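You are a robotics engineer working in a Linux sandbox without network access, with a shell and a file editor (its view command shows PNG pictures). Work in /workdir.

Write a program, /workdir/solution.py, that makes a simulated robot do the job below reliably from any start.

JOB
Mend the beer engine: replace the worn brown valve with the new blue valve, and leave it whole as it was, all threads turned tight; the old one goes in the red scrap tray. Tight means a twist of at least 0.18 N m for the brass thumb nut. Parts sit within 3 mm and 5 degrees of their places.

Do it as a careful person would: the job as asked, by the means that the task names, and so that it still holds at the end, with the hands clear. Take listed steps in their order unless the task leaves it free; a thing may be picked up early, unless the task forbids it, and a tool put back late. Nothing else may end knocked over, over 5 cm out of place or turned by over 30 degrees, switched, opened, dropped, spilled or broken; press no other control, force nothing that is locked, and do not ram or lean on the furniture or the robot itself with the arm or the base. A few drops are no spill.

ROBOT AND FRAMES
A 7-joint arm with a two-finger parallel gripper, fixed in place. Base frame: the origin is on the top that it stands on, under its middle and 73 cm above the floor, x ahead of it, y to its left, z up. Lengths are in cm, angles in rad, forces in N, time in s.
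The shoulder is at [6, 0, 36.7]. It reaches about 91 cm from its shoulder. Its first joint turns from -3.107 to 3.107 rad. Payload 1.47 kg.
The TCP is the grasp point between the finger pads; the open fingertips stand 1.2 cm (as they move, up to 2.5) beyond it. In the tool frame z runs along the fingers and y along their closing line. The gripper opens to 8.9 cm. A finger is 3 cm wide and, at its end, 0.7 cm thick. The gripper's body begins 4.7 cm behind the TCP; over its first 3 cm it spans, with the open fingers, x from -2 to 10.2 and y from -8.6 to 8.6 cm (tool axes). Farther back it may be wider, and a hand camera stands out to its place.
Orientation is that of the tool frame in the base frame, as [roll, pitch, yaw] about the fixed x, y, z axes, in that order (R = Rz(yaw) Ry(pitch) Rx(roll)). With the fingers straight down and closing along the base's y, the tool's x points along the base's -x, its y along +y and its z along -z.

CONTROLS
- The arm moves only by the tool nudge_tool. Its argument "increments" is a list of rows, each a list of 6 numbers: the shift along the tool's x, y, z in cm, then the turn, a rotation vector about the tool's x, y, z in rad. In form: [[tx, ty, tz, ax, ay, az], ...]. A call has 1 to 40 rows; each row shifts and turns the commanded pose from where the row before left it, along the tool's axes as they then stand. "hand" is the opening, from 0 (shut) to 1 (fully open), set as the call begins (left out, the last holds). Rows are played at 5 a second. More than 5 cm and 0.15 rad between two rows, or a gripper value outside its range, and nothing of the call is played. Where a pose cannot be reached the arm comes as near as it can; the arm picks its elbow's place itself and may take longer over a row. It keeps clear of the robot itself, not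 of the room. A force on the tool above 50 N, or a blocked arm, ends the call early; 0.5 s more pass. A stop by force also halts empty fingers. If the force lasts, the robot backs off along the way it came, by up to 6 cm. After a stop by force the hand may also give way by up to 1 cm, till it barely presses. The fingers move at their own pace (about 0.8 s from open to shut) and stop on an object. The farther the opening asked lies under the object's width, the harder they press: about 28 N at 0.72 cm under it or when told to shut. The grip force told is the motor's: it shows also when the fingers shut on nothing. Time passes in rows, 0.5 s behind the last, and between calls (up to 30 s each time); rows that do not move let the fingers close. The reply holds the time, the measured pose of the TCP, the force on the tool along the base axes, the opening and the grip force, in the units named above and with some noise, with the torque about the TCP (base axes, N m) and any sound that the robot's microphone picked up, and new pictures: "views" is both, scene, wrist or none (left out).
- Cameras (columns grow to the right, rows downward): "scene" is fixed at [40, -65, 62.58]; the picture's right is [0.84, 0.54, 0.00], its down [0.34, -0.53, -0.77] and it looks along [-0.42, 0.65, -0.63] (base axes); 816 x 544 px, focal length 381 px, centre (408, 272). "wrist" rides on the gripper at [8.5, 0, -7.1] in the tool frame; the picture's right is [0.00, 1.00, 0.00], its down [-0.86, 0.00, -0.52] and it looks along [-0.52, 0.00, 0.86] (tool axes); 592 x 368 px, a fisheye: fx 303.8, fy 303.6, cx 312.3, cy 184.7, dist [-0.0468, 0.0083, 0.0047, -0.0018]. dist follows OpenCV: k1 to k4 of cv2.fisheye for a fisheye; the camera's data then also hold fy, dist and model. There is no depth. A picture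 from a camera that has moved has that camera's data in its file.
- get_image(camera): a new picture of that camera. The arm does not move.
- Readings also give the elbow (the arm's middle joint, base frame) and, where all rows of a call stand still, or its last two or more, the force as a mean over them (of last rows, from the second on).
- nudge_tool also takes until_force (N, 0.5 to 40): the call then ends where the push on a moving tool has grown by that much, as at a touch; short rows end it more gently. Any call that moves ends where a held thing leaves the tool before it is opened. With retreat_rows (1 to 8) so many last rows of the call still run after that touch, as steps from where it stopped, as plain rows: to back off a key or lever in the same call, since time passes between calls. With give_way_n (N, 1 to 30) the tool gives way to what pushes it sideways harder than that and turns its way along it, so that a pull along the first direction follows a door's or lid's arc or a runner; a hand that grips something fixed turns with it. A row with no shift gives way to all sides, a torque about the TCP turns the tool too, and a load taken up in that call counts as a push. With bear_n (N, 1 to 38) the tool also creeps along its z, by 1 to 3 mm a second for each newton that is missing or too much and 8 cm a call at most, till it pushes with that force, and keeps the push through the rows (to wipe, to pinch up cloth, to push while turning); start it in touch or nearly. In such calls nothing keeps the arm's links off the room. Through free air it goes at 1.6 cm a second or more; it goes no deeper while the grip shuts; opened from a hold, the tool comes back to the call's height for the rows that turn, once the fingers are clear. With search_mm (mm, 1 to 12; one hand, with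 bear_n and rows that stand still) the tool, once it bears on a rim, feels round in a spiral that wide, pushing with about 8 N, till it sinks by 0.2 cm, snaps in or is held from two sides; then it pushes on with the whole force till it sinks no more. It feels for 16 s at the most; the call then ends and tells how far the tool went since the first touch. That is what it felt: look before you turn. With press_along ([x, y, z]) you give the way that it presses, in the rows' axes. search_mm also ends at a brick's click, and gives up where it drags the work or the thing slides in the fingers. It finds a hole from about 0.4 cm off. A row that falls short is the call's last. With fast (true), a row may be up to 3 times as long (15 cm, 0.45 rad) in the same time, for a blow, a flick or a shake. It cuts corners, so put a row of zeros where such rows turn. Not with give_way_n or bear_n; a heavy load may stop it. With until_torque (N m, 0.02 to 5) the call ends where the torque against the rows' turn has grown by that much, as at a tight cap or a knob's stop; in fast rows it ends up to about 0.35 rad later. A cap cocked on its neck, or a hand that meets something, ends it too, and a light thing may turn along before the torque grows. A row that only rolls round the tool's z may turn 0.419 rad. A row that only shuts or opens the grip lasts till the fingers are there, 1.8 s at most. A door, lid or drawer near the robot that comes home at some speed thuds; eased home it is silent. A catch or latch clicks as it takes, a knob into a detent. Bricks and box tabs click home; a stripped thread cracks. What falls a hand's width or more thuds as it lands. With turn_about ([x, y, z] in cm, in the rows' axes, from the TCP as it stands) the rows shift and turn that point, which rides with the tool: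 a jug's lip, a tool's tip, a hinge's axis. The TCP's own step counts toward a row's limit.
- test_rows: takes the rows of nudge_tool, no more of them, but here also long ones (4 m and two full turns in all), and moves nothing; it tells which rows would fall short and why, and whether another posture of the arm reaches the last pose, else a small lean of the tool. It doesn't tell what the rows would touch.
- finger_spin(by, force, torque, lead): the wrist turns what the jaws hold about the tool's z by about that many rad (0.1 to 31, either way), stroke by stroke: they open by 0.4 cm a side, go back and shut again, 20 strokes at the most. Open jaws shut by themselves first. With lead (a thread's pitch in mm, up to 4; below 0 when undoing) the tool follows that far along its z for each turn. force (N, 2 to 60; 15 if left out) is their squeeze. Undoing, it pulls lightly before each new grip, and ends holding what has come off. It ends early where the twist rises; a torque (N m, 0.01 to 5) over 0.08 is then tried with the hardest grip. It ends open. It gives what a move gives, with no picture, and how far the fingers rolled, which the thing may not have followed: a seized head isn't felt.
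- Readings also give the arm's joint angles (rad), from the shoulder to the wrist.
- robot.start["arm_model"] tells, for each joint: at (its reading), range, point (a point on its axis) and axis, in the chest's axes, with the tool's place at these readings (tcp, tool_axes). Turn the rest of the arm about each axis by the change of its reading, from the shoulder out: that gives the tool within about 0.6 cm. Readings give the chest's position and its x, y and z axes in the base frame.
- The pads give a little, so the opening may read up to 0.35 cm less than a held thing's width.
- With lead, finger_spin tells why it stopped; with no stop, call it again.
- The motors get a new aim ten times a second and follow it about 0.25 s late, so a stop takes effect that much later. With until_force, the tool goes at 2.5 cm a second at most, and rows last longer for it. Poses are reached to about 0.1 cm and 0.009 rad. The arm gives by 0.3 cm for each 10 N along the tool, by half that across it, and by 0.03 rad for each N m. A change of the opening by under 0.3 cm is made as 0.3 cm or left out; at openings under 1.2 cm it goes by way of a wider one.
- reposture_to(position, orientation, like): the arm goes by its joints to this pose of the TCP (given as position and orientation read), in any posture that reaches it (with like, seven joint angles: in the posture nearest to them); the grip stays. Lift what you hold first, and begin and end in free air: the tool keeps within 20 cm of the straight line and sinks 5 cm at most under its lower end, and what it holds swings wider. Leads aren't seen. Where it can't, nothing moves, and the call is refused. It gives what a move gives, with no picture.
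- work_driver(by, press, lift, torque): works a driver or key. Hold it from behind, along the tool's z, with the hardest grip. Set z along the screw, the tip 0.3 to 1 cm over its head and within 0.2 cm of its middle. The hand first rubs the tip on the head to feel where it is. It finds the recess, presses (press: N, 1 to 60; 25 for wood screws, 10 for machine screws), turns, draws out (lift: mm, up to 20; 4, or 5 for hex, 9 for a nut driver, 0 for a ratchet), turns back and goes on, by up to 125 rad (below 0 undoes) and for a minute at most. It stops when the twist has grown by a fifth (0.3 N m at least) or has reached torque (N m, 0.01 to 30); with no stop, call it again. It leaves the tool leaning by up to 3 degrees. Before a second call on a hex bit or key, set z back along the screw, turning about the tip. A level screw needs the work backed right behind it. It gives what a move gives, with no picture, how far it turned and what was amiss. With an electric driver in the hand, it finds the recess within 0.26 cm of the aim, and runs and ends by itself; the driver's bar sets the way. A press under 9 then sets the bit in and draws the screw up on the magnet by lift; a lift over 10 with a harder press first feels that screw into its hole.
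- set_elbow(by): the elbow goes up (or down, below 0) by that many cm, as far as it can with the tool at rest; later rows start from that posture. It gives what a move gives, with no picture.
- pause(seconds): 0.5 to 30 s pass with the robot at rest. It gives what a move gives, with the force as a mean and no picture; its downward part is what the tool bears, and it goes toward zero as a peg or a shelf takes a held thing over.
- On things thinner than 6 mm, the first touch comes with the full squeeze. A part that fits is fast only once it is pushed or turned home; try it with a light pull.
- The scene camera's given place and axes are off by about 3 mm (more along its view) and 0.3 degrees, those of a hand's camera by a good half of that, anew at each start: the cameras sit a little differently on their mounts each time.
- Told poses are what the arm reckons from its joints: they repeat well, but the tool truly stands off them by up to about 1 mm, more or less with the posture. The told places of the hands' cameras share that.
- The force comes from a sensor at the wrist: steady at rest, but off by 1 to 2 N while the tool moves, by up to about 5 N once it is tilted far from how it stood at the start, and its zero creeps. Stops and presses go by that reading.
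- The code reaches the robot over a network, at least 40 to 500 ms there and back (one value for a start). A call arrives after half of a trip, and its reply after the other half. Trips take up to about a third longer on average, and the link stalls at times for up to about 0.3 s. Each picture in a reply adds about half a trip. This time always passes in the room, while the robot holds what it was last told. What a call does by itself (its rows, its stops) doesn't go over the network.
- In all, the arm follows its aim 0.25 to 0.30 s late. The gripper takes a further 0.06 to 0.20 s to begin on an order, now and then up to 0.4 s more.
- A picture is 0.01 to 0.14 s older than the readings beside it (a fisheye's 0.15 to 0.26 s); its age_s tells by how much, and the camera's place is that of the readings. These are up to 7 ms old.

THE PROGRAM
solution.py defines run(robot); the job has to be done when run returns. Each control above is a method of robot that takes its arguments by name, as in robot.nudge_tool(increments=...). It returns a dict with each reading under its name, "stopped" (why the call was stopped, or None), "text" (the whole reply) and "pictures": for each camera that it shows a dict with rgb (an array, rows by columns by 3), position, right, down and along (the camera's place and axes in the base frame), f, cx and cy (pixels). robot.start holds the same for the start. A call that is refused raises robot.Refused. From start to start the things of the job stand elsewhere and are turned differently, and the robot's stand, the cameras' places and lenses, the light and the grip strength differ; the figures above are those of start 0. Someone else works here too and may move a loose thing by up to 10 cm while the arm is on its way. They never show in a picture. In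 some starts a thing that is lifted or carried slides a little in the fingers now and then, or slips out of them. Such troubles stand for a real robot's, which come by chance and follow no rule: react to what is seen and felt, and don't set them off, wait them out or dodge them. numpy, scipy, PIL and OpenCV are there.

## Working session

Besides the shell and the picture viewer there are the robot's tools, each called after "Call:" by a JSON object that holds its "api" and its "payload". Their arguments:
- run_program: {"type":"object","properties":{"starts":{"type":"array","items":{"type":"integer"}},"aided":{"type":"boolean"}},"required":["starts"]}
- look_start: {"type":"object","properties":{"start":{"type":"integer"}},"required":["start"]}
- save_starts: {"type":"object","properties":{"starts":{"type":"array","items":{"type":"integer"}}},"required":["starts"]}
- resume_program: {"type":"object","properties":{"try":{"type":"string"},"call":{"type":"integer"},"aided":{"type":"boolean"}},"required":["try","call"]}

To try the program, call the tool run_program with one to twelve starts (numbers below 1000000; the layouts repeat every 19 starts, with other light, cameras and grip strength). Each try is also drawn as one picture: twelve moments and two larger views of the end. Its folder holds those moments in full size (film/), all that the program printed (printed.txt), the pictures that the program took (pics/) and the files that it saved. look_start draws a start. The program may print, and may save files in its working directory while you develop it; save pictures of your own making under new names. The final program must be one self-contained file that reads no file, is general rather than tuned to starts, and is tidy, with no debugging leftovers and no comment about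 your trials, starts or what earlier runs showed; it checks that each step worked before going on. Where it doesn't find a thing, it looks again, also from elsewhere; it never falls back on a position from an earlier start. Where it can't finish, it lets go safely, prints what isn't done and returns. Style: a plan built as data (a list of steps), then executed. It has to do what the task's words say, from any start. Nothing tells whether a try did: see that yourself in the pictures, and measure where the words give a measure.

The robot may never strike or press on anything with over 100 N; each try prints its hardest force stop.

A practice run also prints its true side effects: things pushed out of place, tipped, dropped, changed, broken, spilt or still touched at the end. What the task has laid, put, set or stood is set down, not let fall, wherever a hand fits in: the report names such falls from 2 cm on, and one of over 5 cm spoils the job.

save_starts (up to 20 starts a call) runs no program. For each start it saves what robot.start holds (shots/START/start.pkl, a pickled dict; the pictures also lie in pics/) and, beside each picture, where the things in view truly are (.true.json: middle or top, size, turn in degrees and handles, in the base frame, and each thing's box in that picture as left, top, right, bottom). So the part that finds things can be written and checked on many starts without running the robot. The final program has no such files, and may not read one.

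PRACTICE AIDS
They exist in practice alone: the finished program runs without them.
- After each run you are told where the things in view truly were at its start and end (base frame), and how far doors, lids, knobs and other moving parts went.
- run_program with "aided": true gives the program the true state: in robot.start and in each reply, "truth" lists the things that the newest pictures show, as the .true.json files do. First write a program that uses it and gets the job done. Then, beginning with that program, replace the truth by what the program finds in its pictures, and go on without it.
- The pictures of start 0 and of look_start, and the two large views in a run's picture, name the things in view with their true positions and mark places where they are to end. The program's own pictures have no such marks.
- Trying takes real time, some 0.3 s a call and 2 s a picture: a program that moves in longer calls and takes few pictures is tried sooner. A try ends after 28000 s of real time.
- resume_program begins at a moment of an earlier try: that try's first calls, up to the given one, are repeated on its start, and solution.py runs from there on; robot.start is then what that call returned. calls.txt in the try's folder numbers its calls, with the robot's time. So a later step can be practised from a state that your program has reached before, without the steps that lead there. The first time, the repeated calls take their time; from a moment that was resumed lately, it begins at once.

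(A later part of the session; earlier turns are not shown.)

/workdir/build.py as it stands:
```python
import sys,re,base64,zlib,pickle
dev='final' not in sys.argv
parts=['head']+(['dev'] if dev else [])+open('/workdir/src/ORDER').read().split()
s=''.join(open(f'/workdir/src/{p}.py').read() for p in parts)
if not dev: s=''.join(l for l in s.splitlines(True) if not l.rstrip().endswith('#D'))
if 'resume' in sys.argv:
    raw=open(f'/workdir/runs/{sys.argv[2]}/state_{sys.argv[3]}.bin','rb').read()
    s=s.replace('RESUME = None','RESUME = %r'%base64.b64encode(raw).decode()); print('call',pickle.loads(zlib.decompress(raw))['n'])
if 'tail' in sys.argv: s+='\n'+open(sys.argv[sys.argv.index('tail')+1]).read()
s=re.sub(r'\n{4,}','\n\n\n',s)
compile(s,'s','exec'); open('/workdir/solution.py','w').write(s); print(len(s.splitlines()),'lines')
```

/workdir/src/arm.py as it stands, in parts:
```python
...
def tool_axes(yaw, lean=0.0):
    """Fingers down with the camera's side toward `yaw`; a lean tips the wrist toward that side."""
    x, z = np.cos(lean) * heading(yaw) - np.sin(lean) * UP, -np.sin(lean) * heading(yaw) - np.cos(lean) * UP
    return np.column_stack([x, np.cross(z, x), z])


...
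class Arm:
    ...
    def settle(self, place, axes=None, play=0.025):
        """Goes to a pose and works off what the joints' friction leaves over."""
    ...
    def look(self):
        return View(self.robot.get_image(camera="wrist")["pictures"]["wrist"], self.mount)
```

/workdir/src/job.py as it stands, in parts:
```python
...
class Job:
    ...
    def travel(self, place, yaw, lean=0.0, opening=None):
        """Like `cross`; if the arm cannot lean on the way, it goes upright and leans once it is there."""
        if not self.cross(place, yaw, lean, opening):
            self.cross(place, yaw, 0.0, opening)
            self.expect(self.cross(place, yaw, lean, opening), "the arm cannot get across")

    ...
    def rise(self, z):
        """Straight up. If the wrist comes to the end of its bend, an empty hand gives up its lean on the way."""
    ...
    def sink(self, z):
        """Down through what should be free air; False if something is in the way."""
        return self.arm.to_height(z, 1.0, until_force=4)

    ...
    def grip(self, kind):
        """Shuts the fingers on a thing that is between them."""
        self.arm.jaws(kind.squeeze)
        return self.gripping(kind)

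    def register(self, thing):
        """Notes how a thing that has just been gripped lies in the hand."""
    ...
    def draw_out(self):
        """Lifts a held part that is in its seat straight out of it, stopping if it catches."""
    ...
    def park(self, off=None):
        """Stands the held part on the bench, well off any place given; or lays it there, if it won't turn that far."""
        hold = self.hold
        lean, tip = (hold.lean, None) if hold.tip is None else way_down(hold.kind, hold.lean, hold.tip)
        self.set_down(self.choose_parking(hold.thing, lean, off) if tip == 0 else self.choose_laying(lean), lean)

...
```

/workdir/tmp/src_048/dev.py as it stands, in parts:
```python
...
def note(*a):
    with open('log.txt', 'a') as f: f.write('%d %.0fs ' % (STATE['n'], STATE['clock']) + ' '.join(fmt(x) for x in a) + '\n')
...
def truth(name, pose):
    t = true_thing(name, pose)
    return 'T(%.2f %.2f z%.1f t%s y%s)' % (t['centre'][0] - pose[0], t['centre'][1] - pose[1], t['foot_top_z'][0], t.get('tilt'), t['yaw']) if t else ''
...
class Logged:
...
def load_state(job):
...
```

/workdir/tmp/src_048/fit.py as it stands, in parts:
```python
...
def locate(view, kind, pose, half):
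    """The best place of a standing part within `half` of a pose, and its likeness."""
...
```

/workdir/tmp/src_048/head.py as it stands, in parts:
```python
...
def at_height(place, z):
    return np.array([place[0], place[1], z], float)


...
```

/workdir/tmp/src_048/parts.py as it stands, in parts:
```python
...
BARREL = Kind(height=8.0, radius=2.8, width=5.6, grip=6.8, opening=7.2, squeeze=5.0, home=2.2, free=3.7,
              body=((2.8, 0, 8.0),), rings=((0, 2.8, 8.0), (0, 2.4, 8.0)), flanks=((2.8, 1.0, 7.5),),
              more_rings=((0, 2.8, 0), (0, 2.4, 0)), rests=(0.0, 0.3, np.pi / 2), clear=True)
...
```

Call:
{"api": "run_program", "payload": {"starts": [81,100,87,94,80,83,76,77,78,79,84,86], "aided": true}}

```text
start 81: the program ran to its end; ended at 1456 s after 937 calls; force stops 0; side effects: none; picture: runs/053_start81/film.png
truly, at the start (base frame, cm): blue valve middle [50.7, -2.3, 1.2], turned -97.0 degrees; clear barrel middle [30.0, 5.7, 6.2], turned 0.0 degrees; piston middle [30.0, 5.7, 8.7], turned 0.0 degrees; top plate middle [30.0, 5.7, 11.4], turned 0.0 degrees; brass thumb nut middle [25.4, 5.7, 12.1], turned 0.0 degrees; brass thumb nut middle [34.6, 5.7, 12.1], turned 0.0 degrees; scrap tray top [55.3, 9.7, 0.4], turned -17.0 degrees
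truly, at the end (base frame, cm): clear barrel middle [30.0, 5.8, 6.2], turned -1.0 degrees; piston middle [30.0, 5.8, 8.7], turned 0.0 degrees; top plate middle [30.1, 5.7, 11.4], turned 0.0 degrees; brass thumb nut middle [25.4, 5.7, 12.2], turned -85.0 degrees; brass thumb nut middle [34.6, 5.7, 12.2], turned 40.0 degrees; worn brown valve middle [55.5, 10.0, 1.6], turned -28.0 degrees; scrap tray top [55.3, 9.7, 0.4], turned -17.0 degrees; leaflet middle [35.2, 27.9, 13.3], turned 1.0 degrees; red scrap tray middle [55.3, 9.7, 1.4], turned -17.0 degrees
Trying again: the near nut slipped out of the fingers.
The beer engine is mended.

start 100: the program ran to its end; ended at 1432 s after 954 calls; force stops 0; side effects: none; picture: runs/053_start100/film.png
truly, at the start (base frame, cm): blue valve middle [50.7, -2.3, 1.2], turned -97.0 degrees; clear barrel middle [30.0, 5.7, 6.2], turned 0.0 degrees; piston middle [30.0, 5.7, 8.7], turned 0.0 degrees; top plate middle [30.0, 5.7, 11.4], turned 0.0 degrees; brass thumb nut middle [25.4, 5.7, 12.1], turned 0.0 degrees; brass thumb nut middle [34.6, 5.7, 12.1], turned 0.0 degrees; scrap tray top [55.3, 9.7, 0.4], turned -17.0 degrees
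truly, at the end (base frame, cm): clear barrel middle [30.1, 5.7, 6.2], turned 0.0 degrees; piston middle [30.1, 5.7, 8.7], turned 0.0 degrees; top plate middle [30.0, 5.6, 11.4], turned 0.0 degrees; brass thumb nut middle [25.4, 5.7, 12.2], turned 48.0 degrees; brass thumb nut middle [34.6, 5.7, 12.2], turned 81.0 degrees; worn brown valve middle [55.5, 9.9, 1.6], turned -31.0 degrees; scrap tray top [55.3, 9.7, 0.4], turned -17.0 degrees; leaflet middle [35.2, 27.9, 13.3], turned 1.0 degrees; red scrap tray middle [55.3, 9.7, 1.4], turned -17.0 degrees
Trying again: the far nut slipped out of the fingers.
The beer engine is mended.

start 87: the program ran to its end; ended at 1496 s after 970 calls; force stops 0; side effects: none; picture: runs/053_start87/film.png
truly, at the start (base frame, cm): blue valve middle [26.9, 36.6, 1.2], turned 77.0 degrees; clear barrel middle [20.7, 21.7, 6.2], turned 45.0 degrees; piston middle [20.7, 21.7, 8.7], turned 45.0 degrees; top plate middle [20.7, 21.7, 11.4], turned 45.0 degrees; brass thumb nut middle [17.5, 18.5, 12.1], turned 45.0 degrees; brass thumb nut middle [24.0, 25.0, 12.1], turned 45.0 degrees; scrap tray top [38.0, 44.0, 0.4], turned 45.0 degrees; leaflet middle [8.5, 42.6, 13.3], turned 44.0 degrees; red scrap tray middle [38.0, 44.0, 1.4], turned 45.0 degrees
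truly, at the end (base frame, cm): clear barrel middle [20.8, 21.8, 6.2], turned 45.0 degrees; piston middle [20.7, 21.7, 8.7], turned 45.0 degrees; top plate middle [20.7, 21.7, 11.4], turned 45.0 degrees; brass thumb nut middle [17.5, 18.5, 12.2], turned 94.0 degrees; brass thumb nut middle [24.0, 25.0, 12.2], turned 90.0 degrees; worn brown valve middle [38.0, 43.9, 1.6], turned 31.0 degrees; scrap tray top [38.0, 44.0, 0.4], turned 45.0 degrees; leaflet middle [8.5, 42.6, 13.3], turned 44.0 degrees; red scrap tray middle [38.0, 44.0, 1.4], turned 45.0 degrees
The beer engine is mended.

start 94: the program ran to its end; ended at 1512 s after 990 calls; force stops 0; side effects: none; picture: runs/053_start94/film.png
truly, at the start (base frame, cm): blue valve middle [39.8, -28.0, 1.2], turned -70.0 degrees; clear barrel middle [21.7, -20.7, 6.2], turned -45.0 degrees; piston middle [21.7, -20.7, 8.7], turned -45.0 degrees; top plate middle [21.7, -20.7, 11.4], turned -45.0 degrees; brass thumb nut middle [18.5, -17.5, 12.1], turned -45.0 degrees; brass thumb nut middle [25.0, -24.0, 12.1], turned -45.0 degrees; scrap tray top [35.6, -39.4, 0.4], turned 83.0 degrees; red scrap tray middle [35.6, -39.4, 1.4], turned 83.0 degrees; leaflet middle [42.5, -8.1, 13.3], turned -44.0 degrees
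truly, at the end (base frame, cm): clear barrel middle [21.8, -20.8, 6.2], turned 33.0 degrees; piston middle [21.8, -20.8, 8.7], turned 7.0 degrees; top plate middle [21.7, -20.8, 11.4], turned -45.0 degrees; brass thumb nut middle [18.5, -17.5, 12.2], turned 22.0 degrees; brass thumb nut middle [25.0, -24.0, 12.2], turned 46.0 degrees; worn brown valve middle [35.6, -39.4, 1.6], turned -18.0 degrees; scrap tray top [35.6, -39.4, 0.4], turned 83.0 degrees; leaflet middle [42.5, -8.1, 13.3], turned -44.0 degrees; red scrap tray middle [35.6, -39.4, 1.4], turned 83.0 degrees
Trying again: the top plate slipped out of the fingers.
The beer engine is mended.

start 80: the program ran to its end; ended at 1613 s after 1098 calls; force stops 0; side effects: none; picture: runs/053_start80/film.png
truly, at the start (base frame, cm): blue valve middle [51.0, 2.3, 1.2], turned -24.0 degrees; clear barrel middle [35.0, 5.7, 6.2], turned 0.0 degrees; piston middle [35.0, 5.7, 8.7], turned 0.0 degrees; top plate middle [35.0, 5.7, 11.4], turned 0.0 degrees; brass thumb nut middle [30.4, 5.7, 12.1], turned 0.0 degrees; brass thumb nut middle [39.6, 5.7, 12.1], turned 0.0 degrees; scrap tray top [63.0, 9.2, 0.4], turned 0.0 degrees; leaflet middle [41.8, 30.6, 13.3], turned -1.0 degrees
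truly, at the end (base frame, cm): clear barrel middle [35.1, 5.7, 6.2], turned 0.0 degrees; piston middle [35.0, 5.7, 8.7], turned 0.0 degrees; top plate middle [35.1, 5.7, 11.4], turned 0.0 degrees; brass thumb nut middle [30.4, 5.7, 12.2], turned 51.0 degrees; brass thumb nut middle [39.6, 5.7, 12.2], turned -42.0 degrees; worn brown valve middle [63.1, 9.3, 1.6], turned -14.0 degrees; scrap tray top [63.0, 9.2, 0.4], turned 0.0 degrees; leaflet middle [41.8, 30.6, 13.3], turned -1.0 degrees; red scrap tray middle [63.0, 9.2, 1.4], turned 0.0 degrees
Trying again: the far nut slipped out of the fingers.
The beer engine is mended.

start 83: the program ran to its end; ended at 3116 s after 1911 calls; force stops 0; side effects: none; picture: runs/053_start83/film.png
truly, at the start (base frame, cm): blue valve middle [48.0, -1.6, 1.2], turned 95.0 degrees; clear barrel middle [35.0, 5.7, 6.2], turned 0.0 degrees; piston middle [35.0, 5.7, 8.7], turned 0.0 degrees; top plate middle [35.0, 5.7, 11.4], turned 0.0 degrees; brass thumb nut middle [30.4, 5.7, 12.1], turned 0.0 degrees; brass thumb nut middle [39.6, 5.7, 12.1], turned 0.0 degrees; scrap tray top [57.2, 0.4, 0.4], turned 96.0 degrees; leaflet middle [43.1, 23.7, 13.3], turned -2.0 degrees; red scrap tray middle [57.2, 0.4, 1.4], turned 96.0 degrees
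truly, at the end (base frame, cm): clear barrel middle [35.0, 5.8, 6.2], turned 90.0 degrees; piston middle [35.0, 5.7, 8.7], turned 0.0 degrees; top plate middle [35.1, 5.7, 11.4], turned 0.0 degrees; brass thumb nut middle [30.4, 5.7, 12.1], turned 39.0 degrees; brass thumb nut middle [39.6, 5.7, 12.1], turned 48.0 degrees; worn brown valve middle [57.5, 0.5, 1.6], turned -7.0 degrees; scrap tray top [57.2, 0.4, 0.4], turned 96.0 degrees; leaflet middle [43.1, 23.7, 13.3], turned -2.0 degrees; red scrap tray middle [57.2, 0.4, 1.4], turned 96.0 degrees
Trying again: the fingers cannot get round the barrel.
Trying again: the piston does not go in.
Trying again: the barrel is not to be found.
The beer engine is mended.

start 76: the program ran to its end; ended at 1343 s after 976 calls; force stops 0; side effects: none; picture: runs/053_start76/film.png
truly, at the start (base frame, cm): blue valve middle [4.4, -20.5, 1.2], turned -26.0 degrees; clear barrel middle [5.7, -35.0, 6.2], turned -90.0 degrees; piston middle [5.7, -35.0, 8.7], turned -90.0 degrees; top plate middle [5.7, -35.0, 11.4], turned -90.0 degrees; brass thumb nut middle [5.7, -30.4, 12.1], turned -90.0 degrees; brass thumb nut middle [5.7, -39.6, 12.1], turned -90.0 degrees; scrap tray top [4.9, -52.2, 0.4], turned -2.0 degrees
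truly, at the end (base frame, cm): clear barrel middle [5.8, -35.0, 6.2], turned -120.0 degrees; piston middle [5.7, -35.0, 8.7], turned -90.0 degrees; top plate middle [5.7, -35.0, 11.4], turned -90.0 degrees; brass thumb nut middle [5.7, -30.4, 12.1], turned -55.0 degrees; brass thumb nut middle [5.7, -39.6, 12.1], turned -27.0 degrees; worn brown valve middle [4.8, -52.2, 1.6], turned -106.0 degrees; scrap tray top [4.9, -52.2, 0.4], turned -2.0 degrees; leaflet middle [29.4, -42.2, 13.3], turned -88.0 degrees; red scrap tray middle [4.9, -52.2, 1.4], turned -2.0 degrees
The beer engine is mended.

start 77: the program ran to its end; ended at 1759 s after 1140 calls; force stops 0; side effects: none; picture: runs/053_start77/film.png
truly, at the start (base frame, cm): blue valve middle [36.8, 30.3, 1.2], turned 14.0 degrees; clear barrel middle [20.7, 28.8, 6.2], turned 45.0 degrees; piston middle [20.7, 28.8, 8.7], turned 45.0 degrees; top plate middle [20.7, 28.8, 11.4], turned 45.0 degrees; brass thumb nut middle [17.5, 25.5, 12.1], turned 45.0 degrees; brass thumb nut middle [24.0, 32.0, 12.1], turned 45.0 degrees; scrap tray top [37.4, 43.6, 0.4], turned -25.0 degrees; leaflet middle [8.1, 47.6, 13.3], turned 51.0 degrees; red scrap tray middle [37.4, 43.6, 1.4], turned -25.0 degrees
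truly, at the end (base frame, cm): clear barrel middle [20.7, 28.8, 6.2], turned 75.0 degrees; piston middle [20.7, 28.8, 8.7], turned 45.0 degrees; top plate middle [20.7, 28.9, 11.4], turned 45.0 degrees; brass thumb nut middle [17.5, 25.5, 12.2], turned 124.0 degrees; brass thumb nut middle [24.0, 32.0, 12.2], turned 124.0 degrees; worn brown valve middle [38.3, 43.3, 1.6], turned 51.0 degrees; scrap tray top [37.4, 43.6, 0.4], turned -25.0 degrees; leaflet middle [8.1, 47.6, 13.3], turned 51.0 degrees; red scrap tray middle [37.4, 43.6, 1.4], turned -25.0 degrees
Trying again: the near nut slipped out of the fingers.
The beer engine is mended.

start 78: the program ran to its end; ended at 1274 s after 917 calls; force stops 0; side effects: none; picture: runs/053_start78/film.png
truly, at the start (base frame, cm): blue valve middle [38.4, -16.0, 1.2], turned -164.0 degrees; clear barrel middle [28.8, -20.7, 6.2], turned -45.0 degrees; piston middle [28.8, -20.7, 8.7], turned -45.0 degrees; top plate middle [28.8, -20.7, 11.4], turned -45.0 degrees; brass thumb nut middle [25.5, -17.5, 12.1], turned -45.0 degrees; brass thumb nut middle [32.0, -24.0, 12.1], turned -45.0 degrees; scrap tray top [51.1, -38.0, 0.4], turned -45.0 degrees
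truly, at the end (base frame, cm): clear barrel middle [28.8, -20.7, 6.2], turned -45.0 degrees; piston middle [28.9, -20.8, 8.7], turned -45.0 degrees; top plate middle [28.8, -20.8, 11.4], turned -45.0 degrees; brass thumb nut middle [25.5, -17.5, 12.2], turned 10.0 degrees; brass thumb nut middle [32.0, -24.0, 12.2], turned 36.0 degrees; worn brown valve middle [51.4, -38.3, 1.6], turned -59.0 degrees; scrap tray top [51.1, -38.0, 0.4], turned -45.0 degrees; leaflet middle [41.4, 0.0, 13.3], turned -45.0 degrees; red scrap tray middle [51.1, -38.0, 1.4], turned -45.0 degrees
The beer engine is mended.

start 79: the program ran to its end; ended at 1693 s after 925 calls; force stops 0; side effects: none; picture: runs/053_start79/film.png
truly, at the start (base frame, cm): blue valve middle [28.9, -22.7, 1.2], turned 151.0 degrees; clear barrel middle [24.3, -35.0, 6.2], turned 90.0 degrees; piston middle [24.3, -35.0, 8.7], turned 90.0 degrees; top plate middle [24.3, -35.0, 11.4], turned 90.0 degrees; brass thumb nut middle [24.3, -39.6, 12.1], turned 90.0 degrees; brass thumb nut middle [24.3, -30.4, 12.1], turned 90.0 degrees; scrap tray top [22.9, -12.0, 0.4], turned 146.0 degrees; leaflet middle [2.4, -39.9, 13.3], turned 94.0 degrees
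truly, at the end (base frame, cm): clear barrel middle [24.3, -35.2, 6.2], turned 90.0 degrees; piston middle [24.2, -35.1, 8.7], turned 90.0 degrees; top plate middle [24.3, -35.1, 11.4], turned 90.0 degrees; brass thumb nut middle [24.3, -39.6, 12.2], turned 141.0 degrees; brass thumb nut middle [24.3, -30.4, 12.2], turned 117.0 degrees; worn brown valve middle [25.3, -13.7, 1.6], turned 136.0 degrees; scrap tray top [22.9, -12.0, 0.4], turned 146.0 degrees; leaflet middle [2.4, -39.9, 13.3], turned 94.0 degrees; red scrap tray middle [22.9, -12.0, 1.4], turned 146.0 degrees
truly, parts that move: orange gas valve turns from 0 (shut) to 90 (open) degrees: 0 at the start, 0 to 0 on the way, 0 at the end
The beer engine is mended.

start 84: the program ran to its end; ended at 1470 s after 966 calls; force stops 0; side effects: none; picture: runs/053_start84/film.png
truly, at the start (base frame, cm): blue valve middle [36.2, 34.6, 1.2], turned -67.0 degrees; clear barrel middle [24.2, 25.2, 6.2], turned 45.0 degrees; piston middle [24.2, 25.2, 8.7], turned 45.0 degrees; top plate middle [24.2, 25.2, 11.4], turned 45.0 degrees; brass thumb nut middle [21.0, 22.0, 12.1], turned 45.0 degrees; brass thumb nut middle [27.5, 28.5, 12.1], turned 45.0 degrees; scrap tray top [41.6, 47.5, 0.4], turned 45.0 degrees; red scrap tray middle [41.6, 47.5, 1.4], turned 45.0 degrees; leaflet middle [8.6, 41.6, 13.3], turned 45.0 degrees
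truly, at the end (base frame, cm): clear barrel middle [24.3, 25.3, 6.2], turned 45.0 degrees; piston middle [24.3, 25.2, 8.7], turned 45.0 degrees; top plate middle [24.3, 25.3, 11.4], turned 45.0 degrees; brass thumb nut middle [21.0, 22.0, 12.2], turned 98.0 degrees; brass thumb nut middle [27.5, 28.5, 12.2], turned 125.0 degrees; worn brown valve middle [41.7, 47.6, 1.6], turned 32.0 degrees; scrap tray top [41.6, 47.5, 0.4], turned 45.0 degrees; leaflet middle [8.6, 41.6, 13.3], turned 45.0 degrees; red scrap tray middle [41.6, 47.5, 1.4], turned 45.0 degrees
Trying again: the near nut slipped out of the fingers.
Trying again: the top plate slipped out of the fingers.
The beer engine is mended.

start 86: the program ran to its end; ended at 1294 s after 877 calls; force stops 0; side effects: none; picture: runs/053_start86/film.png
truly, at the start (base frame, cm): blue valve middle [30.8, -9.6, 1.2], turned 142.0 degrees; clear barrel middle [41.9, -7.5, 6.2], turned 135.0 degrees; piston middle [41.9, -7.5, 8.7], turned 135.0 degrees; top plate middle [41.9, -7.5, 11.4], turned 135.0 degrees; brass thumb nut middle [45.2, -10.8, 12.1], turned 135.0 degrees; brass thumb nut middle [38.7, -4.3, 12.1], turned 135.0 degrees; scrap tray top [26.6, 5.8, 0.4], turned -28.0 degrees; leaflet middle [28.7, -26.9, 13.3], turned 134.0 degrees
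truly, at the end (base frame, cm): clear barrel middle [41.9, -7.5, 6.2], turned 134.0 degrees; piston middle [42.0, -7.5, 8.7], turned 134.0 degrees; top plate middle [41.9, -7.6, 11.4], turned 135.0 degrees; brass thumb nut middle [45.2, -10.8, 12.2], turned -167.0 degrees; brass thumb nut middle [38.7, -4.3, 12.2], turned 160.0 degrees; worn brown valve middle [29.4, 4.3, 1.6], turned 138.0 degrees; scrap tray top [26.6, 5.8, 0.4], turned -28.0 degrees; leaflet middle [28.7, -26.9, 13.3], turned 134.0 degrees; red scrap tray middle [26.6, 5.8, 1.4], turned -28.0 degrees
truly, parts that move: orange gas valve turns from 0 (shut) to 90 (open) degrees: 0 at the start, 0 to 0 on the way, 0 at the end
The beer engine is mended.
```

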